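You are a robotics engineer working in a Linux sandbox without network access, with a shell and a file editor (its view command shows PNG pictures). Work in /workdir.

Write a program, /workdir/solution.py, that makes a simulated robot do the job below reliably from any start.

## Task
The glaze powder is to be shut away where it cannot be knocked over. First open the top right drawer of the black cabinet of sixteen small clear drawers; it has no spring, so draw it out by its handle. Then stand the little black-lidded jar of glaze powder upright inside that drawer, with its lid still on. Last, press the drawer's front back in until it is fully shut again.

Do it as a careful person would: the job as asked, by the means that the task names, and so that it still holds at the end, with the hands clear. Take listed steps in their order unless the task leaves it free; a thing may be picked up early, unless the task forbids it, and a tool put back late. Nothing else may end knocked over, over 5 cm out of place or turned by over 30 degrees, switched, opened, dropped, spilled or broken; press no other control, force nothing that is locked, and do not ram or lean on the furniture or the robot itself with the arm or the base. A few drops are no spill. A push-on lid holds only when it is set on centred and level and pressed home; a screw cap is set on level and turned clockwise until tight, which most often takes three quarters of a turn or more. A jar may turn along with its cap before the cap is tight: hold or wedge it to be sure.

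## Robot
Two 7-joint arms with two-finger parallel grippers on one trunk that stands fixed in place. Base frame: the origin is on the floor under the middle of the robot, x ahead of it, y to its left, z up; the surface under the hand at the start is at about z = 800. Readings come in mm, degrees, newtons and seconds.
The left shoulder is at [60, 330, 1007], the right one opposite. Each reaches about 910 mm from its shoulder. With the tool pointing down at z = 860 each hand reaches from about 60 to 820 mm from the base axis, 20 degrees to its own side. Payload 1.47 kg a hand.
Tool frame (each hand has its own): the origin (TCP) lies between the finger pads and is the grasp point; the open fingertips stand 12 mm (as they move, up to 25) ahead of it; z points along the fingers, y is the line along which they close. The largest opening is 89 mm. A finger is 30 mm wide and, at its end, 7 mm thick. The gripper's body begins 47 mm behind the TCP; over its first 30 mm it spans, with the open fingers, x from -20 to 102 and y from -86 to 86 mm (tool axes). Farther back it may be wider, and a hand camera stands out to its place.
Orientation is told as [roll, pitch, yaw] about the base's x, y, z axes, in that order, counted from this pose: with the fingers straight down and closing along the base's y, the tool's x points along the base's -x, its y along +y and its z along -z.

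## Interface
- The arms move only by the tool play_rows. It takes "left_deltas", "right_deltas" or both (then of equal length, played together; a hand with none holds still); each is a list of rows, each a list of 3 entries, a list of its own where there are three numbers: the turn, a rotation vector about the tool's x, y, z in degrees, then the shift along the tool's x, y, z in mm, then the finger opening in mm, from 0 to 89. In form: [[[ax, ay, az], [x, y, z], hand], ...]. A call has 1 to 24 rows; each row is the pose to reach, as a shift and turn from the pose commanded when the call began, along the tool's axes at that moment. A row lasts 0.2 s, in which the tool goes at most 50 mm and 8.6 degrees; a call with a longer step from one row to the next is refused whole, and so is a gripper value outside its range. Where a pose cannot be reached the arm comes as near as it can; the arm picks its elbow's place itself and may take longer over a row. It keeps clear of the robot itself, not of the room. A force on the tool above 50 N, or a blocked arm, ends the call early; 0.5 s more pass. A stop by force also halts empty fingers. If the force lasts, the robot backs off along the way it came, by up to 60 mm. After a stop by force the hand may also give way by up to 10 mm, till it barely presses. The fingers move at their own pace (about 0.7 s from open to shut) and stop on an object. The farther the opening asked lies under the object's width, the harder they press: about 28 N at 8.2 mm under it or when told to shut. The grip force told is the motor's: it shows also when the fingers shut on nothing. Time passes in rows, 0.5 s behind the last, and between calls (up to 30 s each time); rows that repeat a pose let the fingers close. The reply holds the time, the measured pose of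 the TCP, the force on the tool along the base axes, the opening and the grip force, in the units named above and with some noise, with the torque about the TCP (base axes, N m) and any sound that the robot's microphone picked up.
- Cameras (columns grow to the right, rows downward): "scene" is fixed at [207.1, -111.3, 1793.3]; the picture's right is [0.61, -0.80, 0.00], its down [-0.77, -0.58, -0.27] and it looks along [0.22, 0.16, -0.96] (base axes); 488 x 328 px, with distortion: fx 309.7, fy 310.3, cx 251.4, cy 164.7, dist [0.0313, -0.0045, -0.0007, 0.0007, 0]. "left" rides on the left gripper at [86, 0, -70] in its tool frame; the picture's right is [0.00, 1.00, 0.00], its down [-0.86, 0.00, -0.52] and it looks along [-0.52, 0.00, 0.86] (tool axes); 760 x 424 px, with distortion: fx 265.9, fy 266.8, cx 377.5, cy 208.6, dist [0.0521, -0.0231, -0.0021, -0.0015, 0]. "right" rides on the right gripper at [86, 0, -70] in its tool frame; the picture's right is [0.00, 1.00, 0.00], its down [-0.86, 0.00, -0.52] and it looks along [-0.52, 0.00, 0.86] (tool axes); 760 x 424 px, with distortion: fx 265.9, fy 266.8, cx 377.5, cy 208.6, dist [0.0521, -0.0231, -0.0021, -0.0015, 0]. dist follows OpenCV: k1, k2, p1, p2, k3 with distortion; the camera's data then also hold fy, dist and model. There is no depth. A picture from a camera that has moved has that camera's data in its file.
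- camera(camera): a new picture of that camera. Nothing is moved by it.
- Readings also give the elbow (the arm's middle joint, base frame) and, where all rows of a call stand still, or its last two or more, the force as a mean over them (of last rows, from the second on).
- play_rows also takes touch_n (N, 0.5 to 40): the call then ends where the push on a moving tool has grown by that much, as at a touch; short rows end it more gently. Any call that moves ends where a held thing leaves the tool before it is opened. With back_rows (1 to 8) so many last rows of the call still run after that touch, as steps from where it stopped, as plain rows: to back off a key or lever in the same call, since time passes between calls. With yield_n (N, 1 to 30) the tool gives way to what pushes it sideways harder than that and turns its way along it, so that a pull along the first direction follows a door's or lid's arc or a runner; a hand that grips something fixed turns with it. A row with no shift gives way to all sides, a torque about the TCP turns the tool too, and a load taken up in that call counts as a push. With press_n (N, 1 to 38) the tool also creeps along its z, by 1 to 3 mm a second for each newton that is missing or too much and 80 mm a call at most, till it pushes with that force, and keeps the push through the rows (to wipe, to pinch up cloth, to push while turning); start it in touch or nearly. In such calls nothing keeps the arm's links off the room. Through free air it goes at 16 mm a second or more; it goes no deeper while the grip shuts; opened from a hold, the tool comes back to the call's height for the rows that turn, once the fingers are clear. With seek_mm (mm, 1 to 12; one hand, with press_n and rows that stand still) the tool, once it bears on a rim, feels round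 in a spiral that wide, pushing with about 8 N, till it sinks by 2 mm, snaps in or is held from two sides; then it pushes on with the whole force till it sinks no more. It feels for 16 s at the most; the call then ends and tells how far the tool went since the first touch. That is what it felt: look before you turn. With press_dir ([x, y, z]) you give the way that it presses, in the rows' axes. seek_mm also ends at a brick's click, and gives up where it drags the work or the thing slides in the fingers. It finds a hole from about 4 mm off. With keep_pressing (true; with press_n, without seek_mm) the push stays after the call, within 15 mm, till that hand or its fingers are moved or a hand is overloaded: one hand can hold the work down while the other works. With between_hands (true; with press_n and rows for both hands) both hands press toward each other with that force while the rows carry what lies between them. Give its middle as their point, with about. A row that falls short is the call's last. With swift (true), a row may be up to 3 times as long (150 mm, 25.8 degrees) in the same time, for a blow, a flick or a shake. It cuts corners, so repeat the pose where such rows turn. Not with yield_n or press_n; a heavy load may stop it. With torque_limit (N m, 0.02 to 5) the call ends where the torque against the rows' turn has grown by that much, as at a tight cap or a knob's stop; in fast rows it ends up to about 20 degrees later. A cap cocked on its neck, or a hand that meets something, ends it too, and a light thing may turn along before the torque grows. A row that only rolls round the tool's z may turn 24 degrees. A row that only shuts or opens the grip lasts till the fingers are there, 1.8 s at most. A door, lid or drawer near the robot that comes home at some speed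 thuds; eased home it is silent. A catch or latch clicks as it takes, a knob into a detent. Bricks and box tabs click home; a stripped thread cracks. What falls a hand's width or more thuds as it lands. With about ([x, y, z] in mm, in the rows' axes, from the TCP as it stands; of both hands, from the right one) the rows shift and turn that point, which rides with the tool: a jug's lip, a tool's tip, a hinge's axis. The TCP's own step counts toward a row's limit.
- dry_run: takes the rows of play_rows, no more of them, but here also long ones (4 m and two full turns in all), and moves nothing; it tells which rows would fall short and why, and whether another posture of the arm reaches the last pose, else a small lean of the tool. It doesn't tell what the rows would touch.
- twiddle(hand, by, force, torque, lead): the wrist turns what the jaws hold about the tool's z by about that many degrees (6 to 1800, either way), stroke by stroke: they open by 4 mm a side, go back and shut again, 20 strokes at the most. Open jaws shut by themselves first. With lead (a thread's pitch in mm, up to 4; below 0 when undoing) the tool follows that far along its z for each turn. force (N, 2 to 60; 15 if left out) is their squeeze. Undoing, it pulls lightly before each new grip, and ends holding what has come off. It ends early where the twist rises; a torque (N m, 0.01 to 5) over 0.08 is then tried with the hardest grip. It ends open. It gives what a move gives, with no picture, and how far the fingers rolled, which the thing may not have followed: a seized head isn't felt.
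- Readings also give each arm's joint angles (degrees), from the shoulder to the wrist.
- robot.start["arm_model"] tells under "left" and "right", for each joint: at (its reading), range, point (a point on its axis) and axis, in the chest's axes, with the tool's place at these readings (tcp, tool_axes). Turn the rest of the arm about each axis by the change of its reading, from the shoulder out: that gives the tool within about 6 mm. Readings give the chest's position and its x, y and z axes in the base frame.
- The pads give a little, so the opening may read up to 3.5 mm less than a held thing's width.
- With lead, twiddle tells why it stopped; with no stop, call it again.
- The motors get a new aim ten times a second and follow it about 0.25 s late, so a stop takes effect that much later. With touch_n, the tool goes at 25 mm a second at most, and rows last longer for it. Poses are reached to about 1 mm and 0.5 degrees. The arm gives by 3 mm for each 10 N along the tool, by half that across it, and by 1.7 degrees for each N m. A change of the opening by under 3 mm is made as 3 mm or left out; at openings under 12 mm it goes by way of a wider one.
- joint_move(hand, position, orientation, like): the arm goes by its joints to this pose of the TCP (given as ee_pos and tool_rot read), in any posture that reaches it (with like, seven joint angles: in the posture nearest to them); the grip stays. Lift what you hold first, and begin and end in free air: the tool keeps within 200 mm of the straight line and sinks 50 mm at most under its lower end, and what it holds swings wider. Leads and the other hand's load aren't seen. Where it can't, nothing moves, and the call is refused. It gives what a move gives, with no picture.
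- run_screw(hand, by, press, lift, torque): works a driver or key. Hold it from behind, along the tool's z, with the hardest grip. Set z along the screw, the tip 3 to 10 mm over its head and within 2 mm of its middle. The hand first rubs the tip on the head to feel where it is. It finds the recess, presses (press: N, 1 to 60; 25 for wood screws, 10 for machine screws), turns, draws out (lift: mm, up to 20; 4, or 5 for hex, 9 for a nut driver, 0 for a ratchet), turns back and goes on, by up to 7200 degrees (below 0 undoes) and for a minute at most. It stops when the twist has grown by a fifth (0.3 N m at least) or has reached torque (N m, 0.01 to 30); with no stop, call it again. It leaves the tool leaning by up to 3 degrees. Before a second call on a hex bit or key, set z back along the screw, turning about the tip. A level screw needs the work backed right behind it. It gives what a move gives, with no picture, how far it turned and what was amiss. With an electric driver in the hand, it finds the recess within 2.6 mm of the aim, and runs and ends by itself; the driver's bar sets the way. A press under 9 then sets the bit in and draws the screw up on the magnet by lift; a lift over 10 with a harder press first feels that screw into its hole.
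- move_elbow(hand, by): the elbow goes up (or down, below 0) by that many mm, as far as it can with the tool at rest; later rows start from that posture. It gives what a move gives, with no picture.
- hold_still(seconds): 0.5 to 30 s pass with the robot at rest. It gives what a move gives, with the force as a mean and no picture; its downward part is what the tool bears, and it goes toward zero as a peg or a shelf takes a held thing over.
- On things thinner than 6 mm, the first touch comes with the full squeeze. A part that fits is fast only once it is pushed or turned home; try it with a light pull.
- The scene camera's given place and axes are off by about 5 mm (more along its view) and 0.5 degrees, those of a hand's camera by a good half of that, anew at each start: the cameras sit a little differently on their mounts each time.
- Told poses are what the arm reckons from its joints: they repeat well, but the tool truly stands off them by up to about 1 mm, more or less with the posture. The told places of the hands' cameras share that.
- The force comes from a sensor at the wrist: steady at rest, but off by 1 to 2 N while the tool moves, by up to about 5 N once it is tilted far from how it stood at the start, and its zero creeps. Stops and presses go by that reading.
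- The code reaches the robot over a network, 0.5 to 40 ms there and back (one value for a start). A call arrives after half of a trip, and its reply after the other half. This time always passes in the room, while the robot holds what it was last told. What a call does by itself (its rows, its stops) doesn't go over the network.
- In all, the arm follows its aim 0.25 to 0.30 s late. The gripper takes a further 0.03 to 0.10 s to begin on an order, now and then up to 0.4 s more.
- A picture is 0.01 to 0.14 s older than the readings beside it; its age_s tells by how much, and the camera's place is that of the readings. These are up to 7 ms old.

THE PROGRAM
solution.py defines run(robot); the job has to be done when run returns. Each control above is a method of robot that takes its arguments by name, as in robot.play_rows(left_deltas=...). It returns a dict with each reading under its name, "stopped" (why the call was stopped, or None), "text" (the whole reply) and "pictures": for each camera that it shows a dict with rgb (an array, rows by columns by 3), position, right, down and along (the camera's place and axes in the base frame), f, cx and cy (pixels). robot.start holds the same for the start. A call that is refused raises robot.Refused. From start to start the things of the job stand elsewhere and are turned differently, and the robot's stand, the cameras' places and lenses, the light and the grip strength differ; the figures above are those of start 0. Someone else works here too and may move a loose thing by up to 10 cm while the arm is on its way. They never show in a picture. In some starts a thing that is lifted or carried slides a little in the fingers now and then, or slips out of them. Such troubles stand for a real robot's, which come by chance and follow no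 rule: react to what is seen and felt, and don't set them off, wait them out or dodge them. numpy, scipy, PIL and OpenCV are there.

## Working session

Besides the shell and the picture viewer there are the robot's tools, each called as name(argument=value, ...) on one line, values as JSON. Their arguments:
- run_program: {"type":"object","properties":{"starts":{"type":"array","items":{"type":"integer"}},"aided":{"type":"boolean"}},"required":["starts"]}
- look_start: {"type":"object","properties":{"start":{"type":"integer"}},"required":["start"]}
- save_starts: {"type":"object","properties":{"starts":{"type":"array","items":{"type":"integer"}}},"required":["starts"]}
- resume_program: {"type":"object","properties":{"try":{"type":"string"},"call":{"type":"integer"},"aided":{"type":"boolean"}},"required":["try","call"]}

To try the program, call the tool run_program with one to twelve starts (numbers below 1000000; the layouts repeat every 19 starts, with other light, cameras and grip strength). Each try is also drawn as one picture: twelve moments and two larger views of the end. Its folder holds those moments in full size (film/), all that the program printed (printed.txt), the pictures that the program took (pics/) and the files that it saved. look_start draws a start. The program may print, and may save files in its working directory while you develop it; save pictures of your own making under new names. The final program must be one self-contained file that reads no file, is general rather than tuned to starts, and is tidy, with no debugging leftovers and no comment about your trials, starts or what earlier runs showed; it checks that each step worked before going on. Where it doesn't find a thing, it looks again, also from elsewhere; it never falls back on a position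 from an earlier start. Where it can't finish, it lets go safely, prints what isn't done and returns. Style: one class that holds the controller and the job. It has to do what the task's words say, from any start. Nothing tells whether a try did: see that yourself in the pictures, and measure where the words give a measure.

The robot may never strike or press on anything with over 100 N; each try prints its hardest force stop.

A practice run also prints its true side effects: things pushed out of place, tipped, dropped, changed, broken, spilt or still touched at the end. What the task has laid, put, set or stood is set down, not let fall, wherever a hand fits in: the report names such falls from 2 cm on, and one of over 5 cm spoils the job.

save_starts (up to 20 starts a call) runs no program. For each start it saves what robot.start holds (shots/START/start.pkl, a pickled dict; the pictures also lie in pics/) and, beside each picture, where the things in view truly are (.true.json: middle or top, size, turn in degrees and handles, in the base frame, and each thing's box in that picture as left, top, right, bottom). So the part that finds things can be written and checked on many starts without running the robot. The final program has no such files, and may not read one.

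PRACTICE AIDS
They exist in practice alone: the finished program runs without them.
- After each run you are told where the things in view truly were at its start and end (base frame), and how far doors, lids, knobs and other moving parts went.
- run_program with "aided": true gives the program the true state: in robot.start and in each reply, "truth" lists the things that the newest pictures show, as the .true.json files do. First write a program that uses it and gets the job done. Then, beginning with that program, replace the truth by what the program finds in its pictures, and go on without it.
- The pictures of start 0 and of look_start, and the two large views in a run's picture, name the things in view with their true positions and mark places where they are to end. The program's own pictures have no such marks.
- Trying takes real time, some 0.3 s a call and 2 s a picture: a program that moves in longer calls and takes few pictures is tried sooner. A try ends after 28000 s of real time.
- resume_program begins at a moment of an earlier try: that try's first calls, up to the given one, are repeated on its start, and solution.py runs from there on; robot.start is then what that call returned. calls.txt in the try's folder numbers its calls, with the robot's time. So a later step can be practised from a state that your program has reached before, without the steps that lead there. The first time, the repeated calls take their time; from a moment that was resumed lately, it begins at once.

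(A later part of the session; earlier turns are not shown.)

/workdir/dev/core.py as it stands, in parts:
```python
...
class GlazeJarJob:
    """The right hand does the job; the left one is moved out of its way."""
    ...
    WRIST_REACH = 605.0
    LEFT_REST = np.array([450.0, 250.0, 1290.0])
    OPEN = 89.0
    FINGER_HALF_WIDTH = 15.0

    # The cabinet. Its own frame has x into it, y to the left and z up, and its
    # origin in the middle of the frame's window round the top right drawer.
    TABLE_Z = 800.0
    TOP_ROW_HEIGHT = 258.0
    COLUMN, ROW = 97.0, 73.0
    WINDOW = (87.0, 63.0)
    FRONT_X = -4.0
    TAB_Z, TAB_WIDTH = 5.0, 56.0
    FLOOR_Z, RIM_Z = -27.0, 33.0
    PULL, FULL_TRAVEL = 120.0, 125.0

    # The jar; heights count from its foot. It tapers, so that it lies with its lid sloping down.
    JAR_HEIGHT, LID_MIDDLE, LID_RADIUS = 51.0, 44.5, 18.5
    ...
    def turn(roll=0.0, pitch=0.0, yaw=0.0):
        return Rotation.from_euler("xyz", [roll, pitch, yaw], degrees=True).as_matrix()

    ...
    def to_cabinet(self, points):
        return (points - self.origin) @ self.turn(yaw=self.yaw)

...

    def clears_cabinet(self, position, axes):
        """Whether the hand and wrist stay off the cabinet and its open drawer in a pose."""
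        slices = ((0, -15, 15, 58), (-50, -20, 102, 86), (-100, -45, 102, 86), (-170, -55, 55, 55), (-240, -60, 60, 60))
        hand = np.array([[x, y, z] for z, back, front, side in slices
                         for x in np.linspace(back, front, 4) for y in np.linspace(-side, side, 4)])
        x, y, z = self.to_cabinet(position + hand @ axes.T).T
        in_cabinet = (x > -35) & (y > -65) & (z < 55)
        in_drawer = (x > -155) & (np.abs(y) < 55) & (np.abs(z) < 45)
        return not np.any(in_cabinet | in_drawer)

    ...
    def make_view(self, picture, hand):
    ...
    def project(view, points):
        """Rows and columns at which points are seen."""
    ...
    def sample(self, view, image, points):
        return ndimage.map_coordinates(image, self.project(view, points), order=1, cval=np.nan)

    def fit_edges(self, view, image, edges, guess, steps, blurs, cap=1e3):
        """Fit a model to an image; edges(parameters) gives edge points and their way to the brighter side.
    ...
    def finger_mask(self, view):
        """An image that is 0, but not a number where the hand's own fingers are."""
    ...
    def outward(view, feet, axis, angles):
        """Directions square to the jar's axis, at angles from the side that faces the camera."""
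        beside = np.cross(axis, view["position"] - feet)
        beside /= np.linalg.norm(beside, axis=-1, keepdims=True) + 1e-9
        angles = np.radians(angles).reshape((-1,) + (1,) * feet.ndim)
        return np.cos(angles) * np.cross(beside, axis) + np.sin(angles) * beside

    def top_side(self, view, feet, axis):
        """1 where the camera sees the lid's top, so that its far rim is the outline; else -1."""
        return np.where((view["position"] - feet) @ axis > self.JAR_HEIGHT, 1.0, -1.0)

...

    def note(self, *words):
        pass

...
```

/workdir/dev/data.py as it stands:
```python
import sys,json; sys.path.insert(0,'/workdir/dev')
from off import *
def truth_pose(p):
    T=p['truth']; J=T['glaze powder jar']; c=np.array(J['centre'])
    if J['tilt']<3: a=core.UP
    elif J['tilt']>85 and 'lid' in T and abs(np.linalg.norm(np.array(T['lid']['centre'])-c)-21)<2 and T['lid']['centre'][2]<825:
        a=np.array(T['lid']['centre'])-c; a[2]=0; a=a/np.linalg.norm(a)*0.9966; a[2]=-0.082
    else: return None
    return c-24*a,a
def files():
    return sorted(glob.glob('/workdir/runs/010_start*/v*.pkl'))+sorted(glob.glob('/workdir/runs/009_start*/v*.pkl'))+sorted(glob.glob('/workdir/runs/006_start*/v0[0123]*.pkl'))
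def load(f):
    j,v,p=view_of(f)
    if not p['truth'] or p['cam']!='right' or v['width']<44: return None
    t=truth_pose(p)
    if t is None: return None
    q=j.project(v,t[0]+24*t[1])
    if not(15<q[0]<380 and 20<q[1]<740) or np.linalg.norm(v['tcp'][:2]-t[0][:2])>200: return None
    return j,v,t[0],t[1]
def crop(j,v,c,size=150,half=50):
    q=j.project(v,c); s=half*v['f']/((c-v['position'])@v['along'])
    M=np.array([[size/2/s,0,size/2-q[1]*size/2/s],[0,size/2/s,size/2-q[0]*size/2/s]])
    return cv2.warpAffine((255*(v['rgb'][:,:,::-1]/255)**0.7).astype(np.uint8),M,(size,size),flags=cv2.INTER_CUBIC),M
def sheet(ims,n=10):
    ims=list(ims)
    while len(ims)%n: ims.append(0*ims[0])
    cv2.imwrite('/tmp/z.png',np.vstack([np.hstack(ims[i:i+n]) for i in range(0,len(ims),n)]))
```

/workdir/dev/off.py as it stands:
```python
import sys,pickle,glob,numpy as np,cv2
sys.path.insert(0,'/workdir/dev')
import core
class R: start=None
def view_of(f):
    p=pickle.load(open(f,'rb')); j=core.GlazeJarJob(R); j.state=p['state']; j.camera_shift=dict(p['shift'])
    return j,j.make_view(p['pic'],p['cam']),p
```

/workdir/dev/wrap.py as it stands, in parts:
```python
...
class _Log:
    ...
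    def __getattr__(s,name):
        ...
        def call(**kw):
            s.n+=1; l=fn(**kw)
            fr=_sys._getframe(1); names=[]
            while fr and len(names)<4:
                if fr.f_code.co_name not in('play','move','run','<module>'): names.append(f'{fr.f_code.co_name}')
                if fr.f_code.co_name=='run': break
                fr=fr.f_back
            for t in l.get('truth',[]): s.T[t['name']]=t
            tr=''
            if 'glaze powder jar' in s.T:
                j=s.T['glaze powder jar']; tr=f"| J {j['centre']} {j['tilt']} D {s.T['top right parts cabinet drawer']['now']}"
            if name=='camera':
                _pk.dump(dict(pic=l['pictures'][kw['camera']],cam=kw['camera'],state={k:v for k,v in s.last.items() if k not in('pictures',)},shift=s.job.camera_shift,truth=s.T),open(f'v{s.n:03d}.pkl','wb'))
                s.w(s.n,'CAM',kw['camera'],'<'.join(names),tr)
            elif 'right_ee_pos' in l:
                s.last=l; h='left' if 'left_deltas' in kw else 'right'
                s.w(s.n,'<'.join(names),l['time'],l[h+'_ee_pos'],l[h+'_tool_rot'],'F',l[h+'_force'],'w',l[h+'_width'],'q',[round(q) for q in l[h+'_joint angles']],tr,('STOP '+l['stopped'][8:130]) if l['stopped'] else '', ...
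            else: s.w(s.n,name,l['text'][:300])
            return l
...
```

```bash
cd /workdir; cat > /tmp/show.py <<'E'
import sys; sys.path.insert(0,'/workdir/dev')
from data import *
ims=[]
for f in files()[::4]:
    d=load(f)
    if d is None: continue
    j,v,ft,a=d
    im,_=crop(j,v,ft+24*a,size=150)
    cv2.putText(im,'%d'%(v['tcp'][2]-800),(2,12),0,0.4,(0,0,255),1)
    ims.append(im)
print(len(ims)); sheet(ims[:60])
E
python /tmp/show.py
```

```text
73
```

View /tmp/z.png

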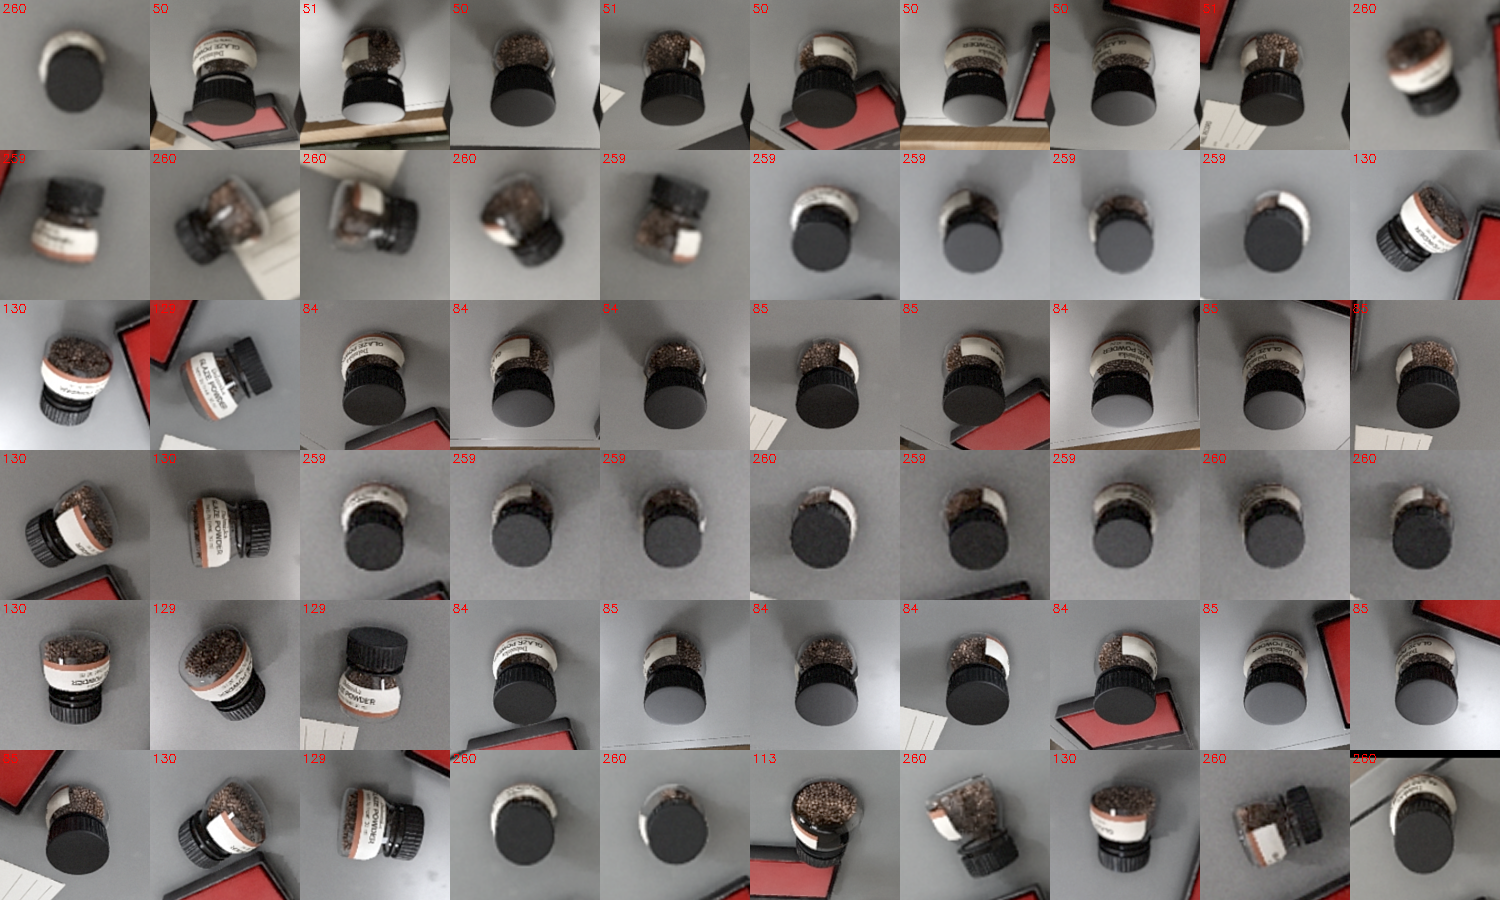

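```bash
cd /workdir; cp dev/core.py dev/core_v2.py; python - <<'E'
s=open('dev/core.py').read()
a=s.index('    def top_side(self'); b=s.index('    def note(self')
new='''    def ring(self, view, feet, axis, radius, height, angles):
        return feet + height * axis + radius * self.outward(view, feet, axis, angles)

    def outline(self, view, feet, axis, gap):
        """Points that lie a gap outside the outline of the lid, and of the glass body."""
        from_top = np.where((view["position"] - feet) @ axis > self.JAR_HEIGHT, 1.0, -1.0)[..., None]
        lid = (((18.3 + 0.8 * gap) * from_top, 50.5 + 0.7 * gap, np.arange(105, 256, 15)),
               (18.3 + gap, 48, [-85, 85]), (18.3 + gap, 44.5, [-85, 85]), (18.3 + gap, 41, [-85, 85]))
        body = ((20 + gap, 18, [-80, 80]), (22 + gap, 7, [-80, 80]),
                ((20 + 0.8 * gap) * from_top, 2 - 0.7 * gap, np.arange(-50, 51, 25)))
        return [np.concatenate([self.ring(view, feet, axis, *arc) for arc in part]) for part in (lid, body)]

    def jar_scores(self, view, feet, axis):
        """For each place of the foot, from 0 to 1: is there a black lid on a body of white label
        or brown powder, with plain ground all round them?"""
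        def colours(*points):
            return [self.sample(view, view[name], np.concatenate(points)) for name in ("light", "warmth")]

        def ring(radius, height, angles):
            return self.ring(view, feet, axis, radius, height, angles)

        past_lid, past_body = self.outline(view, feet, axis, 4.0)
        light, warmth = colours(past_lid, past_body)
        ground, cast = (np.ma.median(np.ma.masked_invalid(values), axis=0).filled(np.nan) for values in (light, warmth))
        plain = np.nan_to_num((1.3 - np.abs(light - ground) / 0.6 - np.abs(warmth - cast) / 0.2).clip(0, 1), nan=0.3)
        lid_light, lid_warmth = colours(ring(12, 48, np.arange(0, 360, 60)), ring(15, 46, np.arange(-80, 81, 40)),
                                        ring(17, 41, np.arange(-60, 61, 40)))
        dark = np.sort(lid_light, axis=0)[-3:].mean(axis=0)
        edged = np.nan_to_num(((light[:len(past_lid)] - dark) / 0.8).clip(0, 1), nan=0.3)
        black = (1.5 - np.abs(lid_warmth - cast).mean(axis=0) / 0.2).clip(0, 1)
        light, warmth = colours(ring(19, 11, np.arange(-60, 61, 30)), ring(18, 20, np.arange(-45, 46, 30)))
        filled = (np.maximum((light - ground) / 0.5, (warmth - cast) / 0.15) * (warmth - cast < 0.7)).clip(0, 1)
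        return np.nan_to_num(black * edged.mean(axis=0) * filled.mean(axis=0) * plain.mean(axis=0))

    def fit_lid(self, view, foot, axis):
        """Shift the jar along its surface onto the lid's outline; also tells, from 0 to 1, how well that shows."""
        def edges(shift):
            points, beyond = (self.outline(view, foot + np.append(shift, 0), axis, gap)[0] for gap in (0.0, 1.0))
            sight = points - view["position"]
            normals = np.cross(sight, np.cross(beyond - points, sight))
            return points, normals / np.linalg.norm(normals, axis=1, keepdims=True)

        shift, contrast = self.fit_edges(view, np.log(view["grey"] + 10), edges, np.zeros(2), [1.0, 1.0],
                                         blurs=(2.0, 1.0), cap=0.4)
        return foot + np.append(shift, 0), contrast / 0.4

    def find_jar(self, view, middle, radius, may_lie=True):
        """The jar's foot and axis if it is seen within a radius of a place, on a surface at that height."""
        smooth = np.log(cv2.GaussianBlur(view["rgb"].astype(np.float32), (0, 0), 1.0) + 10)
        mask = self.finger_mask(view)
        view["light"], view["warmth"] = smooth.max(axis=2) + mask, smooth[..., 0] - smooth[..., 2] + mask
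        steps = np.arange(-radius, radius + 1, 3.0)
        places = middle + np.stack(np.broadcast_arrays(steps[:, None], steps, 0.0), axis=-1).reshape(-1, 3)
        ways = [(UP, self.LID_MIDDLE)]
        if may_lie:
            ways += [(self.turn(0, self.LYING_SLOPE, heading)[:, 0], self.LID_RADIUS) for heading in range(0, 360, 15)]
        best_score, best = 0.0, None
        for axis, height in ways:
            lids = places + height * UP
            light = self.sample(view, view["light"], lids)
            feet = lids[light < np.nanmedian(view["light"]) - 0.3] - self.LID_MIDDLE * axis
            scores = self.jar_scores(view, feet, axis) if len(feet) else np.zeros(1)
            if scores.max() > best_score:
                best_score, best = scores.max(), (feet[scores.argmax()], axis)
        if best is None:
            return None
        foot, match = self.fit_lid(view, *best)
        self.note("jar", foot, best[1], best_score, match)
        return (foot, best[1]) if best_score > 0.2 and match > 0.3 else None

'''
open('dev/core.py','w').write(s[:a]+new+s[b:])
E
cat > dev/t4.py <<'E'
import sys,time; sys.path.insert(0,'/workdir/dev')
from data import *
from multiprocessing import Pool
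UP=core.UP
def one(f):
    d=load(f)
    if d is None: return None
    j,v,ft,a=d; c=ft+24*a; N=[]
    j.note=lambda *x:N.append(x)
    base=np.append(c[:2],800 if c[2]<900 else 1031)
    t=time.time(); j.find_jar(v,base+[1,1,0],150); t=time.time()-t
    if not N: return f,a[2]>.5,v['tcp'][2]-base[2],base[2]>900,99,99,0,0,t,np.zeros(3)
    _,foot,axis,sc,m=N[0]
    e=(foot+44.5*axis)-(ft+44.5*a)
    return f,a[2]>.5,v['tcp'][2]-base[2],base[2]>900,np.linalg.norm(e[:2]),np.degrees(np.arccos(np.clip(axis@a,-1,1))),sc,m,t,e@v['axes']
if __name__=='__main__':
    R_=[x for x in Pool(2).map(one,files()[::int(sys.argv[1])]) if x]
    pickle.dump(R_,open('/tmp/r.pkl','wb'))
    for st in(True,False):
      for lo,hi,dr in((0,60,0),(60,100,0),(100,200,0),(200,400,0),(0,400,1)):
        r=np.array([list(x[4:9])+list(x[9]) for x in R_ if x[1]==st and lo<x[2]<=hi and x[3]==dr])
        if len(r): print(st,hi,dr,len(r),'err med %.1f p90 %.1f max %.1f | ang med %.0f max %.0f | score min %.2f p10 %.2f med %.2f | match min %.2f p10 %.2f med %.2f | t %.1f'%(np.median(r[:,0]),np.percentile(r[:,0],90),r[:,0].max(),np.median(r[:,1]),r[:,1].max(),r[:,2].min(),np.percentile(r[:,2],10),np.median(r[:,2]),r[:,3].min(),np.percentile(r[:,3],10),np.median(r[:,3]),r[:,4].max()),np.median(r[:,5:],0).round(1))
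E
time python dev/t4.py 1
```

```text
True 60 0 47 err med 1.8 p90 15.9 max 30.8 | ang med 0 max 95 | score min 0.14 p10 0.25 med 0.40 | match min 0.40 p10 0.46 med 0.79 | t 1.0 [ 0.1 -0.6  0. ]
True 100 0 48 err med 2.0 p90 3.8 max 5.7 | ang med 0 max 95 | score min 0.14 p10 0.37 med 0.54 | match min 0.37 p10 0.49 med 0.83 | t 1.4 [ 0.1 -0.5  0.1]
True 200 0 50 err med 1.9 p90 3.7 max 5.6 | ang med 0 max 0 | score min 0.24 p10 0.64 med 0.81 | match min 0.61 p10 0.80 med 0.90 | t 1.3 [-0.6 -0.5  0.1]
True 400 0 63 err med 1.8 p90 4.2 max 12.1 | ang med 0 max 95 | score min 0.25 p10 0.59 med 0.73 | match min 0.54 p10 0.82 med 0.91 | t 1.1 [ 0.2 -0.6  0. ]
True 400 1 9 err med 1.1 p90 1.7 max 1.8 | ang med 0 max 0 | score min 0.75 p10 0.78 med 0.87 | match min 0.95 p10 0.95 med 0.96 | t 1.2 [-0.7 -0.1  0.3]
False 200 0 39 err med 2.4 p90 4.5 max 11.5 | ang med 6 max 60 | score min 0.22 p10 0.55 med 0.70 | match min 0.57 p10 0.64 med 0.83 | t 1.0 [ 0.4 -0.9  0.8]
False 400 0 35 err med 3.3 p90 5.2 max 5.9 | ang med 6 max 45 | score min 0.22 p10 0.56 med 0.72 | match min 0.70 p10 0.77 med 0.85 | t 1.1 [ 0.  -1.1  0.8]
real	1m53.382s
user	3m16.055s
sys	0m5.357s
```

```bash
cd /workdir; cat > /tmp/show.py <<'E'
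import sys; sys.path.insert(0,'/workdir/dev')
from data import *
R_=pickle.load(open('/tmp/r.pkl','rb'))
bad=[x for x in R_ if (x[4]>4.5 or x[5]>20 or x[6]<0.3)]
ims=[]
for x in bad:
    j,v,ft,a=load(x[0]); im,M=crop(j,v,ft+24*a,size=187,half=60)
    N=[]; j.note=lambda *y:N.append(y); c=ft+24*a
    j.find_jar(v,np.append(c[:2],800 if c[2]<900 else 1031)+[1,1,0],60)
    for f_,a_,col in ((ft,a,(0,255,0)),(N[0][1],N[0][2],(0,0,255))):
        for p in np.concatenate(j.outline(v,f_,a_,0)):
            q=j.project(v,p); u=M@[q[1],q[0],1]; cv2.circle(im,(int(u[0]),int(u[1])),1,col,-1)
    cv2.putText(im,'%d e%.0f a%.0f s%.2f m%.2f'%(x[2],*x[4:8]),(2,12),0,0.4,(0,255,255),1)
    cv2.putText(im,x[0][14:],(2,180),0,0.35,(0,255,255),1)
    ims.append(im)
print(len(ims)); sheet(ims[:48],8)
E
python /tmp/show.py
```

```text
54
```

View /tmp/z.png

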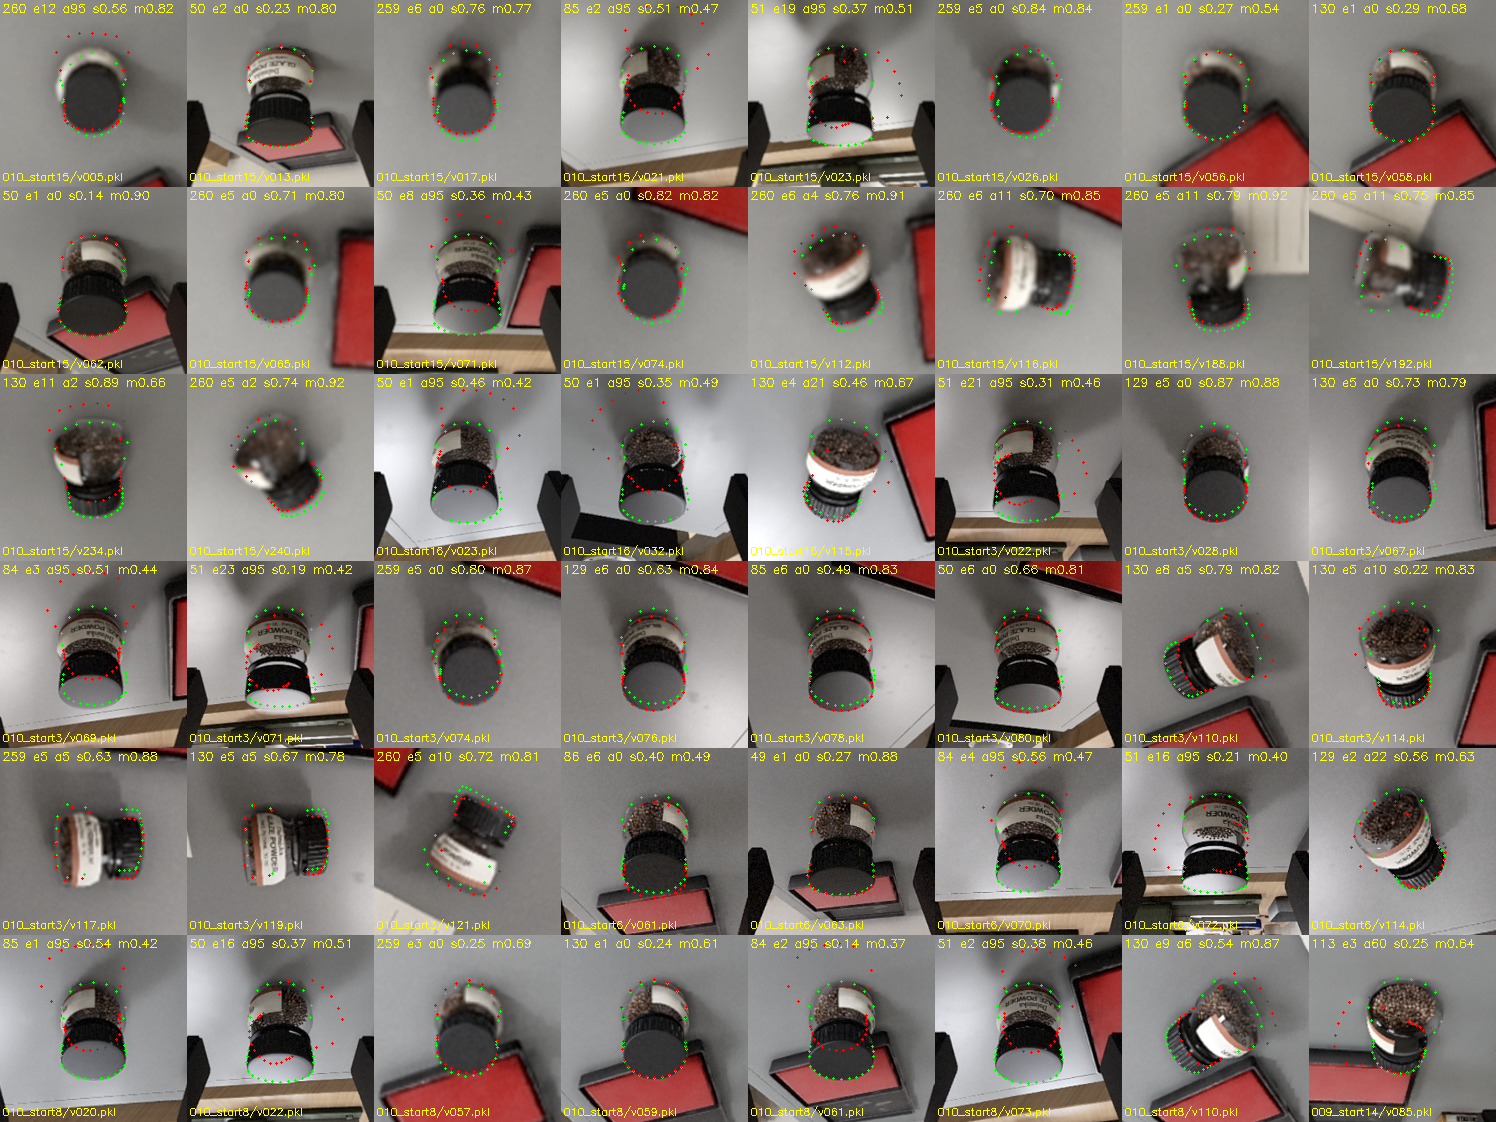

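```bash
cd /workdir; cat > dev/t5.py <<'E'
import sys,time; sys.path.insert(0,'/workdir/dev')
from data import *
from multiprocessing import Pool
UP=core.UP
def one(f):
    d=load(f)
    if d is None: return None
    j,v,ft,a=d; c=ft+24*a
    if v['tcp'][2]<900 or c[2]>900: return None
    H=[]; orig=j.jar_scores
    def js(view,feet,axis):
        s=orig(view,feet,axis); H.append((feet,axis,s)); return s
    j.jar_scores=js
    r=j.find_jar(v,np.append(c[:2],800)+[1,1,0],60)
    feet=np.concatenate([h[0] for h in H]); ax=np.concatenate([np.tile(h[1],(len(h[0]),1)) for h in H]); s=np.concatenate([h[2] for h in H])
    up=ax[:,2]>.5; mine=up if a[2]>.5 else ~up
    lids=feet+44.5*ax; L=ft+44.5*a
    out=[a[2]>.5,v['tcp'][2]-800,s[mine].max(),s[~mine].max()]
    s=s*mine; i=s.argmax(); ang=lambda b:np.degrees(np.arccos(np.clip(b@a/np.linalg.norm(b),-1,1)))
    out+=[np.linalg.norm((lids[i]-L)[:2]),ang(ax[i])]
    w=(s-0.75*s.max()).clip(0)*(np.linalg.norm(lids-lids[i],axis=1)<15); w/=w.sum()
    out+=[np.linalg.norm((w@lids-L)[:2]),ang(w@ax)]
    b=w@ax; b/=np.linalg.norm(b); ff,m=j.fit_lid(v,w@lids-44.5*b,b)
    out+=[np.linalg.norm((ff+44.5*b-L)[:2])]
    return out
if __name__=='__main__':
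    r=np.array([x for x in Pool(2).map(one,files()) if x],float)
    for st in (1,0):
        for lo,hi in((100,200),(200,400)):
            a=r[(r[:,0]==st)&(r[:,1]>lo)&(r[:,1]<=hi)]
            q=lambda k:'%.1f/%.1f/%.1f'%tuple(np.percentile(a[:,k],[50,90,100]))
            print(st,hi,len(a),'margin',np.sort(a[:,2]-a[:,3])[:4].round(2),'argmax',q(4),q(5),'mean',q(6),q(7),'fit',q(8))
E
python dev/t5.py
cat > dev/t6.py <<'E'
import sys,json,time; sys.path.insert(0,'/workdir/dev')
from off import *
from multiprocessing import Pool
def one(f):
    st=pickle.load(open(f,'rb')); j=core.GlazeJarJob(R); j.state=st; N=[]; j.note=lambda *x:N.append(x)
    T=json.load(open(glob.glob(f[:-9]+'pics/*scene.true.json')[0])); T=T if isinstance(T,list) else T.get('things',T.get('truth'))
    c=np.array([t for t in T if t['name']=='glaze powder jar'][0]['centre']); v=j.make_view(st['pictures']['right'],'right')
    t=time.time(); j.find_jar(v,np.array([500,-100,800.]),400,False)
    return np.linalg.norm(N[0][1][:2]-c[:2]),N[0][3],N[0][4],time.time()-t
r=np.array(Pool(2).map(one,sorted(glob.glob('/workdir/shots/*/start.pkl')))); print(len(r)); print(np.percentile(r,[0,10,50,90,100],axis=0).round(2))
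E
python dev/t6.py
```

```text
1 200 50 margin [0.05 0.06 0.19 0.28] argmax 2.2/5.7/8.1 0.0/0.0/0.0 mean 2.8/5.2/7.4 0.0/0.0/0.0 fit 1.9/3.7/5.6
1 400 63 margin [-0.02  0.03  0.04  0.06] argmax 2.2/5.1/7.3 0.0/0.0/0.0 mean 1.8/5.0/7.0 0.0/0.0/0.0 fit 1.8/4.1/5.8
0 200 39 margin [0.15 0.2  0.33 0.39] argmax 3.9/6.0/8.8 5.9/16.6/59.8 mean 2.7/5.2/6.7 4.1/12.7/54.8 fit 2.1/3.9/4.4
0 400 35 margin [0.06 0.19 0.24 0.33] argmax 3.4/6.4/8.9 5.9/11.3/44.8 mean 3.0/5.4/6.0 2.7/6.1/29.7 fit 3.1/5.5/7.1
19
[[0.61 0.4  0.87 0.27]
 [0.98 0.56 0.9  0.29]
 [1.96 0.66 0.93 0.36]
 [3.25 0.79 0.94 0.44]
 [5.45 0.82 0.96 0.54]]
```

```bash
cd /workdir; python - <<'E'
s=open('dev/core.py').read()
a=s.index('    def find_jar(self'); b=s.index('    def note(self')
new='''    def find_jar(self, view, middle, radius, may_lie=True):
        """The jar's foot and axis if it is seen within a radius of a place, on a surface at that height."""
        smooth = np.log(cv2.GaussianBlur(view["rgb"].astype(np.float32), (0, 0), 1.0) + 10)
        mask = self.finger_mask(view)
        view["light"], view["warmth"] = smooth.max(axis=2) + mask, smooth[..., 0] - smooth[..., 2] + mask
        steps = np.arange(-radius, radius + 1, 3.0)
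        places = middle + np.stack(np.broadcast_arrays(steps[:, None], steps, 0.0), axis=-1).reshape(-1, 3)
        places = places[self.over_table(places)]
        ways = [(UP, self.LID_MIDDLE)]
        if may_lie:
            ways += [(self.turn(0, self.LYING_SLOPE, heading)[:, 0], self.LID_RADIUS) for heading in range(0, 360, 15)]
        dark = np.nanmedian(view["light"]) - 0.3
        lids = [(places + height * UP)[self.sample(view, view["light"], places + height * UP) < dark] for _, height in ways]
        axes = np.repeat([axis for axis, _ in ways], [len(some) for some in lids], axis=0)
        feet = np.concatenate(lids) - self.LID_MIDDLE * axes
        scores = self.jar_scores(view, feet, axes)
        self.note("scores", len(scores), scores.max(initial=0))
        if scores.max(initial=0) < 0.2:
            return None
        best = scores.argmax()
        alike = (np.linalg.norm(feet - feet[best], axis=1) < 25) & (axes @ axes[best] > 0.7)
        weights = (scores - 0.75 * scores[best]).clip(0) * alike
        axis = weights @ axes / np.linalg.norm(weights @ axes)
        foot, match = self.fit_lid(view, weights @ feet / weights.sum(), axis)
        self.note("jar", foot, axis, scores[best], match)
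        return (foot, axis) if match > 0.4 else None

'''
s=s[:a]+new+s[b:]
s=s.replace('''from_top = np.where((view["position"] - feet) @ axis > self.JAR_HEIGHT, 1.0, -1.0)[..., None]''',
'''from_top = np.sign(np.sum((view["position"] - feet) * axis, axis=-1, keepdims=True) - self.JAR_HEIGHT)''')
s=s.replace('''    def clears_cabinet(self''','''    def over_table(self, points):
        x, y, _ = self.to_cabinet(points).T
        return (x > self.TABLE_FRONT) & (x < self.TABLE_BACK) & (y > self.TABLE_RIGHT)

    def clears_cabinet(self''')
s=s.replace('''    TOP_ROW_HEIGHT = 258.0
''','''    TABLE_FRONT, TABLE_BACK, TABLE_RIGHT = -265.0, 165.0, -435.0
    TOP_ROW_HEIGHT = 258.0
''')
open('dev/core.py','w').write(s)
s=open('dev/data.py').read()
s=s.replace("    t=truth_pose(p)\n","    j.origin,j.yaw=cab(p['truth']),0.\n    t=truth_pose(p)\n")
s+='''def cab(T):
    d=T['top right parts cabinet drawer']; return CAB(d)
'''
open('dev/data.py','w').write(s)
import pickle
p=pickle.load(open('runs/010_start3/v028.pkl','rb')); print(p['truth'].keys()); print(p['truth']['top right parts cabinet drawer'])
E
grep -h "note cabinet" runs/010_start*/log.txt
```

```text
dict_keys(['top right parts cabinet drawer', 'glaze powder jar', 'top right parts cabinet drawer inside', 'model door step', 'model cobble', 'top second parts cabinet drawer', 'top left parts cabinet drawer', 'top third parts cabinet drawer', 'cork tile', 'model coping stone', 'second second parts cabinet drawer', 'second left parts cabinet drawer', 'model plank', 'lid', 'ink pad', 'record board', 'rubber stamp', 'model kerbstone', 'second right parts cabinet drawer', 'balsa strip', 'third right parts cabinet drawer', 'model timber beam', 'bottom right parts cabinet drawer'])
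{'name': 'top right parts cabinet drawer', 'centre': [709.0, 24.0, 1048.0], 'handles': [[626.0, 24.0, 1063.0]], 'moves': 'slides', 'axis': [-1.0, 0.0, 0.0], 'now': 0.0, 'shut_open': [0.0, 125.0]}
```

```bash
cd /workdir; python - <<'E'
s=open('dev/data.py').read()
s=s.replace("return CAB(d)","return np.array([d['handles'][0][0]+d['now']+13.5,24,1058.])")
open('dev/data.py','w').write(s)
import pickle
p=pickle.load(open('runs/006_start3/v032.pkl','rb')) if 0 else None
E
ls runs/006_start3; python - <<'E'
import pickle,glob
for f in sorted(glob.glob('/workdir/runs/006_start3/v*.pkl')):
    p=pickle.load(open(f,'rb')); print(f,p['truth']['top right parts cabinet drawer'])
E
grep "note" runs/006_start3/log.txt | head -3
cat > dev/t7.py <<'E'
import sys,time; sys.path.insert(0,'/workdir/dev')
from data import *
from multiprocessing import Pool
UP=core.UP
def one(f):
    j,v,p=view_of(f)
    if not p['truth'] or p['cam']!='right' or v['width']<44 or v['tcp'][2]<900: return None
    j.origin,j.yaw=cab(p['truth']),0.
    c=np.array(p['truth']['glaze powder jar']['centre']); N=[]; j.note=lambda *x:N.append(x)
    ot=j.over_table; j.over_table=lambda P:ot(P)&(np.linalg.norm((P-c)[:,:2],axis=1)>(90 if c[2]<900 else -1))
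    t=time.time(); r=j.find_jar(v,np.append(v['tcp'][:2],800),300); t=time.time()-t
    return f,v['tcp'][2]-800,N[0][1],N[0][2],t,(N[1][1]-j.origin,N[1][2][2],N[1][4]) if len(N)>1 else None, c[2]
if __name__=='__main__':
    R_=[x for x in Pool(2).map(one,files()[::2]) if x]
    pickle.dump(R_,open('/tmp/r.pkl','wb'))
    r=np.array([x[1:5] for x in R_]); print(len(r)); print(np.percentile(r,[0,50,90,100],axis=0).round(2))
    for x in sorted(R_,key=lambda x:-x[3])[:12]: print(x[0][14:],round(x[1]),round(x[3],2),x[5] and (x[5][0].round(),x[5][1].round(1),round(x[5][2],2)),x[6])
E
time python dev/t7.py
```

```text
calls.txt
film
film.png
log.txt
pics
printed.txt
solution.py
v003.pkl
v014.pkl
v016.pkl
v018.pkl
v020.pkl
v026.pkl
v030.pkl
/workdir/runs/006_start3/v003.pkl {'name': 'top right parts cabinet drawer', 'centre': [709.0, 24.0, 1048.0], 'handles': [[626.0, 24.0, 1063.0]], 'moves': 'slides', 'axis': [-1.0, 0.0, 0.0], 'now': 0.0, 'shut_open': [0.0, 125.0]}
/workdir/runs/006_start3/v014.pkl {'name': 'top right parts cabinet drawer', 'centre': [590.0, 24.0, 1048.0], 'handles': [[507.0, 24.0, 1063.0]], 'moves': 'slides', 'axis': [-1.0, 0.0, 0.0], 'now': 119.0, 'shut_open': [0.0, 125.0]}
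/workdir/runs/006_start3/v016.pkl {'name': 'top right parts cabinet drawer', 'centre': [590.0, 24.0, 1048.0], 'handles': [[507.0, 24.0, 1063.0]], 'moves': 'slides', 'axis': [-1.0, 0.0, 0.0], 'now': 119.0, 'shut_open': [0.0, 125.0]}
/workdir/runs/006_start3/v018.pkl {'name': 'top right parts cabinet drawer', 'centre': [590.0, 24.0, 1048.0], 'handles': [[507.0, 24.0, 1063.0]], 'moves': 'slides', 'axis': [-1.0, 0.0, 0.0], 'now': 119.0, 'shut_open': [0.0, 125.0]}
/workdir/runs/006_start3/v020.pkl {'name': 'top right parts cabinet drawer', 'centre': [590.0, 24.0, 1048.0], 'handles': [[507.0, 24.0, 1063.0]], 'moves': 'slides', 'axis': [-1.0, 0.0, 0.0], 'now': 119.0, 'shut_open': [0.0, 125.0]}
/workdir/runs/006_start3/v026.pkl {'name': 'top right parts cabinet drawer', 'centre': [590.0, 24.0, 1048.0], 'handles': [[507.0, 24.0, 1063.0]], 'moves': 'slides', 'axis': [-1.0, 0.0, 0.0], 'now': 119.0, 'shut_open': [0.0, 125.0]}
/workdir/runs/006_start3/v030.pkl {'name': 'top right parts cabinet drawer', 'centre': [590.0, 24.0, 1048.0], 'handles': [[508.0, 24.0, 1063.0]], 'moves': 'slides', 'axis': [-1.0, 0.0, 0.0], 'now': 118.5, 'shut_open': [0.0, 125.0]}
   note jar [547.0, -260.0, 800.0] 0.8199999928474426
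   note cabinet [639.82, 23.25, 1057.87, 0.36]
   note shut_x -5.07
112
[[1.136000e+02 1.201600e+04 1.400000e-01 2.000000e-01]
 [2.596500e+02 8.797900e+04 2.300000e-01 1.210000e+00]
 [2.607000e+02 1.292671e+05 3.200000e-01 2.160000e+00]
 [3.522000e+02 1.619520e+05 4.300000e-01 3.240000e+00]]
006_start17/v003.pkl 292 0.43 (array([  20.,   -6., -236.]), np.float64(-0.1), np.float64(0.81)) 824.0
006_start15/v003.pkl 292 0.36 (array([  14.,   -6., -236.]), np.float64(-0.1), np.float64(0.8)) 824.0
010_start15/v184.pkl 260 0.36 (array([   2.,   -8., -236.]), np.float64(-0.1), np.float64(0.63)) 821.0
006_start4/v003.pkl 293 0.35 (array([  80., -114., -236.]), np.float64(-0.1), np.float64(0.65)) 824.0
006_start17/v030.pkl 351 0.35 (array([  66.,  138., -236.]), np.float64(-0.1), np.float64(0.75)) 1055.0
010_start3/v056.pkl 260 0.35 (array([   4.,   -8., -236.]), np.float64(-0.1), np.float64(0.64)) 824.0
006_start8/v003.pkl 293 0.34 (array([  15.,   -4., -236.]), np.float64(-0.1), np.float64(0.8)) 824.0
009_start18/v003.pkl 292 0.34 (array([  17.,   -3., -236.]), np.float64(-0.1), np.float64(0.8)) 824.0
010_start15/v139.pkl 150 0.33 (array([-258., -346., -258.]), np.float64(1.0), np.float64(0.41)) 824.0
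010_start15/v108.pkl 260 0.33 (array([   5.,   -8., -236.]), np.float64(-0.1), np.float64(0.62)) 821.0
006_start15/v030.pkl 349 0.32 (array([ 114.,  179., -236.]), np.float64(-0.1), np.float64(0.69)) 1055.0
010_start16/v058.pkl 260 0.32 (array([   4.,   -9., -236.]), np.float64(-0.1), np.float64(0.61)) 829.0
real	1m16.786s
user	2m8.180s
sys	0m21.200s
```

```bash
cd /workdir; python - <<'E'
s=open('dev/core.py').read()
s=s.replace('''    def over_table(self, points):
        x, y, _ = self.to_cabinet(points).T
        return (x > self.TABLE_FRONT) & (x < self.TABLE_BACK) & (y > self.TABLE_RIGHT)
''','''    def over_table(self, points):
        """Which points lie over the part of the table that the cabinet leaves free."""
        x, y, _ = self.to_cabinet(points).T
        return (x > self.TABLE_FRONT) & (x < self.TABLE_BACK) & (y > self.TABLE_RIGHT) & ((x < -20) | (y < -75))
''')
s=s.replace("= -265.0, 165.0, -435.0","= -250.0, 150.0, -420.0")
open('dev/core.py','w').write(s)
import json,glob,numpy as np
for f in sorted(glob.glob('/workdir/shots/*/pics/*scene.true.json')):
    T=json.load(open(f)); T=T if isinstance(T,list) else T.get('things',T.get('truth')); T={t['name']:t for t in T}
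    o=np.array([T['top right parts cabinet drawer']['handles'][0][0]+13.5,24,0])
    print(f.split('/')[3],o[0],*[(np.array(T[k]['centre'])-o)[:2].round() for k in ('glaze powder jar','ink pad','rubber stamp','record board') if k in T])
E
time python dev/t7.py
```

```text
0 589.5 [-190. -220.]
1 589.5 [-190. -239.]
10 589.5 [-224. -284.]
11 589.5 [-190. -319.] [-160. -179.]
12 639.5 [-190. -177.]
13 639.5 [-226. -284.]
14 589.5 [-190. -253.]
15 539.5 [-104. -284.] [ -74. -144.]
16 639.5 [-140. -284.]
17 589.5 [-190. -209.]
18 689.5 [-128. -284.]
2 589.5 [ -64. -284.]
3 639.5 [ -90. -284.]
4 639.5 [-190. -325.]
5 539.5 [-110. -284.]
6 589.5 [ -72. -284.]
7 639.5 [-190. -243.] [-160. -103.]
8 639.5 [-108. -284.]
9 639.5 [-190. -237.]
112
[[1.13600e+02 4.24100e+03 1.00000e-01 1.00000e-01]
 [2.59650e+02 5.44405e+04 1.70000e-01 9.30000e-01]
 [2.60700e+02 8.48178e+04 2.40000e-01 1.55000e+00]
 [3.52200e+02 9.98740e+04 3.10000e-01 1.94000e+00]]
010_start3/v119.pkl 130 0.31 (array([-236., -358., -258.]), np.float64(1.0), np.float64(0.71)) 821.0
006_start15/v003.pkl 292 0.31 (array([ 105., -119., -236.]), np.float64(-0.1), np.float64(0.62)) 824.0
010_start6/v118.pkl 130 0.31 (array([-214., -357., -258.]), np.float64(1.0), np.float64(0.73)) 821.0
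006_start4/v003.pkl 293 0.3 (array([ 116., -122., -236.]), np.float64(-0.1), np.float64(0.73)) 824.0
010_start8/v118.pkl 129 0.29 (array([-231., -346., -258.]), np.float64(1.0), np.float64(0.7)) 821.0
010_start6/v114.pkl 130 0.29 (array([-221., -298., -258.]), np.float64(1.0), np.float64(0.66)) 821.0
006_start17/v003.pkl 292 0.29 (array([ 113., -119., -236.]), np.float64(-0.1), np.float64(0.68)) 824.0
010_start8/v122.pkl 129 0.28 (array([-243., -306., -258.]), np.float64(1.0), np.float64(0.35)) 821.0
010_start16/v119.pkl 130 0.26 (array([-250., -366., -258.]), np.float64(1.0), np.float64(0.67)) 821.0
009_start18/v003.pkl 292 0.25 (array([ 115., -120., -236.]), np.float64(-0.1), np.float64(0.68)) 824.0
010_start15/v116.pkl 260 0.25 (array([-243., -370., -258.]), np.float64(1.0), np.float64(0.74)) 821.0
010_start3/v106.pkl 130 0.24 (array([  57., -299., -236.]), np.float64(-0.1), np.float64(0.44)) 821.0
real	0m57.701s
user	1m39.478s
sys	0m12.605s
```

```bash
cd /workdir; cat > /tmp/show.py <<'E'
import sys; sys.path.insert(0,'/workdir/dev')
from data import *
R_=sorted(pickle.load(open('/tmp/r.pkl','rb')),key=lambda x:-x[3])[:20]
ims=[]
for x in R_:
    if not x[5]: continue
    j,v,p=view_of(x[0]); c=cab(p['truth'])+x[5][0]; im,M=crop(j,v,c+[0,0,15],size=200,half=110)
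    cv2.circle(im,(100,100),3,(0,0,255)); cv2.putText(im,'%d s%.2f up%.1f'%(x[1],x[3],x[5][1]),(2,12),0,0.4,(0,255,255),1); ims.append(im)
sheet(ims,7)
E
python /tmp/show.py
```

```text
(no output)
```

View /tmp/z.png

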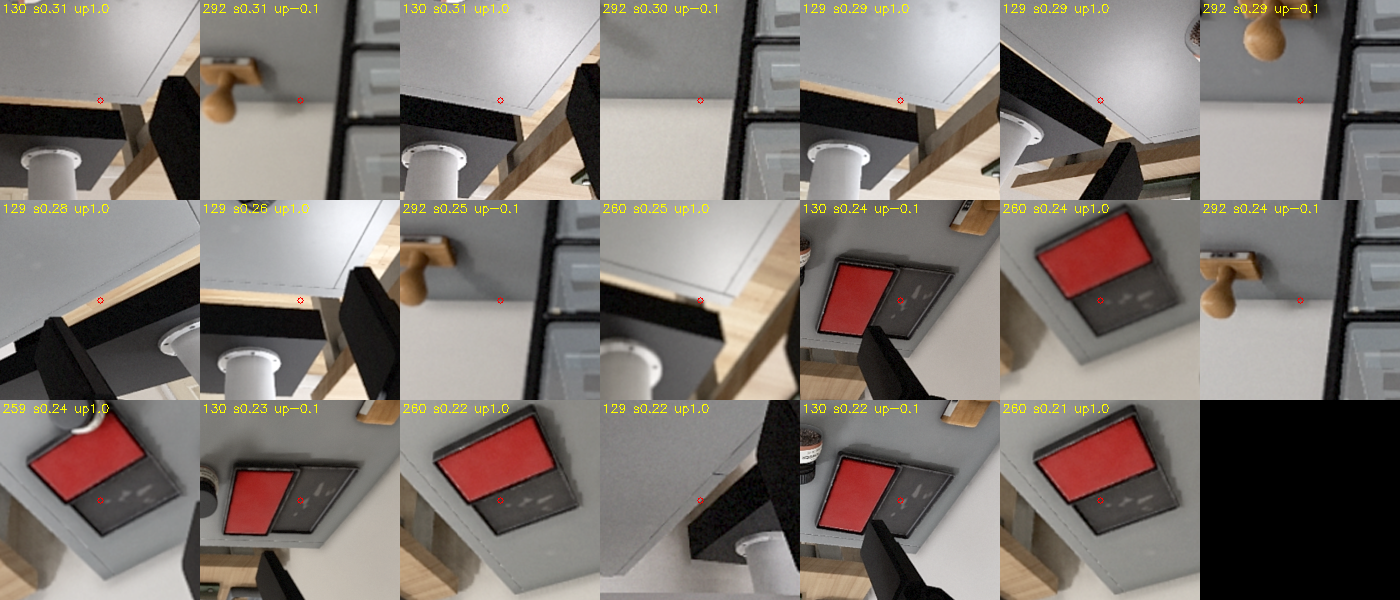

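```bash
cd /workdir; python - <<'E'
import cv2,numpy as np,glob
a=cv2.imread(glob.glob('shots/18/pics/*scene.png')[0]); b=cv2.imread(glob.glob('shots/5/pics/*scene.png')[0])
c=cv2.imread(glob.glob('shots/18/pics/*right.png')[0]); d=cv2.imread(glob.glob('shots/5/pics/*right.png')[0])
r=lambda x:cv2.resize(x,(760,511))
cv2.imwrite('/tmp/z.png',np.vstack([np.hstack([r(a),r(b)]),np.hstack([c,d])]))
E
grep -h "righting\|STOP.*force\|leant\|FAILED" runs/009_*/log.txt runs/008_*/log.txt | cut -c1-260 | grep -v "touch" | head -40
```

```text
5 feel<feel_front<open_drawer 12.0 [563.1, 22.6, 1067.8] [0.2, -28.4, 0.0] F [-0.6, 0.4, 0.0] w 72.0 q [40, 10, 0, 97, -23, 53, -129] | J [400.0, -229.0, 824.0] 0 D -0.0 STOP in row 13 (right hand): the force on the tool changed by as much as was asked; the co
21 feel<lay<stow_jar 44.2 [413.1, -228.3, 833.9] [0.1, 49.9, -73.2] F [0.2, -0.1, -0.3] w 37.6 q [28, 14, -37, 135, 54, 75, -152] | J [405.0, -203.0, 826.0] 77 D 119.9 STOP in row 16 (right hand): the force on the tool changed by as much as was asked; the comm
35 feel<lay<stow_jar 75.6 [413.5, -228.8, 831.0] [0.1, 0.0, -113.0] F [-0.3, 0.3, 0.6] w 36.4 q [18, -6, -2, 149, 0, 37, -51] | J [406.0, -246.0, 821.0] 96 D 119.9 STOP in row 12 (right hand): the force on the tool changed by as much as was asked; the commande
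   note righting 68.86 248.86 -25 50 0
50 feel<set_down<right_jar<stow_jar 108.6 [412.9, -239.3, 857.3] [0.1, 50.0, -111.2] F [0.0, -0.1, 0.5] w 36.8 q [46, -18, -53, 158, 66, 38, -132] | J [415.0, -235.0, 828.0] 20 D 119.9 STOP in row 14 (right hand): the force on the tool changed by as much as wa
51 feel<set_down<right_jar<stow_jar 109.6 [413.2, -239.2, 857.3] [0.0, 50.0, -111.2] F [0.3, -0.2, 1.1] w 36.8 q [46, -17, -53, 158, 66, 38, -132] | J [415.0, -235.0, 828.0] 20 D 119.9 STOP in row 2 (right hand): the force on the tool changed by as much as was
   note righting -174.93 5.07 -25 50 0
5 feel<feel_front<open_drawer 11.7 [663.2, 24.1, 1069.9] [0.3, -28.4, 0.0] F [-1.0, 0.1, 0.5] w 72.1 q [54, 29, -28, 74, -2, 56, -147] | J [561.0, -260.0, 824.0] 0 D -0.0 STOP in row 13 (right hand): the force on the tool changed by as much as was asked; the c
21 feel<lay<stow_jar 43.1 [576.8, -259.5, 835.5] [0.1, 50.2, -81.9] F [-0.2, 0.2, 0.6] w 36.5 q [16, 37, -32, 102, 64, 85, -143] | J [573.0, -232.0, 826.0] 75 D 119.7 STOP in row 15 (right hand): the force on the tool changed by as much as was asked; the comma
5 feel<feel_front<open_drawer 11.3 [563.1, 23.1, 1068.6] [0.0, -28.3, -0.1] F [-0.3, -0.5, 0.4] w 71.9 q [62, 11, -23, 97, -17, 52, -132] | J [518.0, -260.0, 824.0] 0 D -0.0 STOP in row 13 (right hand): the force on the tool changed by as much as was asked; th
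21 feel<lay<stow_jar 42.9 [532.4, -260.0, 834.7] [0.3, 50.1, -81.0] F [0.9, -0.2, -0.6] w 37.7 q [20, 31, -36, 112, 62, 83, -147] | J [529.0, -235.0, 826.0] 75 D 120.3 STOP in row 15 (right hand): the force on the tool changed by as much as was asked; the comm
35 feel<lay<stow_jar 73.8 [533.0, -259.8, 831.9] [0.1, 0.1, -100.1] F [0.1, -0.2, 0.6] w 37.1 q [38, 15, -30, 125, 11, 42, -80] | J [530.0, -276.0, 821.0] 95 D 120.3 STOP in row 12 (right hand): the force on the tool changed by as much as was asked; the comman
   note righting 81.24 261.24 -25 50 0
49 feel<set_down<right_jar<stow_jar 103.1 [534.0, -268.6, 859.0] [-0.2, 49.8, -99.0] F [1.0, -0.1, -0.5] w 37.1 q [14, 18, -28, 125, 66, 68, -137] | J [534.0, -264.0, 828.0] 19 D 120.3 STOP in row 14 (right hand): the force on the tool changed by as much as wa
50 feel<set_down<right_jar<stow_jar 104.0 [534.0, -268.6, 859.0] [-0.2, 49.8, -99.0] F [0.9, 0.0, -0.3] w 37.1 q [14, 18, -27, 125, 66, 68, -137] | J [534.0, -264.0, 828.0] 19 D 120.3 STOP in row 2 (right hand): the force on the tool changed by as much as was 
   note righting 172.74 352.74 -25 50 0
67 right_jar<stow_jar 136.5 [533.3, -277.6, 914.4] [0.5, 41.7, -6.9] F [-0.6, -0.1, -1.0] w 42.9 q [11, 42, -14, 69, 13, 112, -175] | J [525.0, -276.0, 911.0] 66 D 120.3 STOP in row 12 (right hand): the arm was blocked (hand on something outside); the commande
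   note === FAILED the toppled jar could not be tipped up
70 let_go 143.8 [543.8, -278.9, 849.0] [0.6, 41.6, -6.8] F [-0.3, -0.1, -0.9] w 52.8 q [8, 47, -10, 70, 12, 105, -175] | J [541.0, -276.0, 821.0] 96 D 120.3 STOP in row 4 (right hand): the arm was blocked; the commanded pose is now the measured one  ['the righgrep: runs/008_*/log.txt: No such file or directory
```

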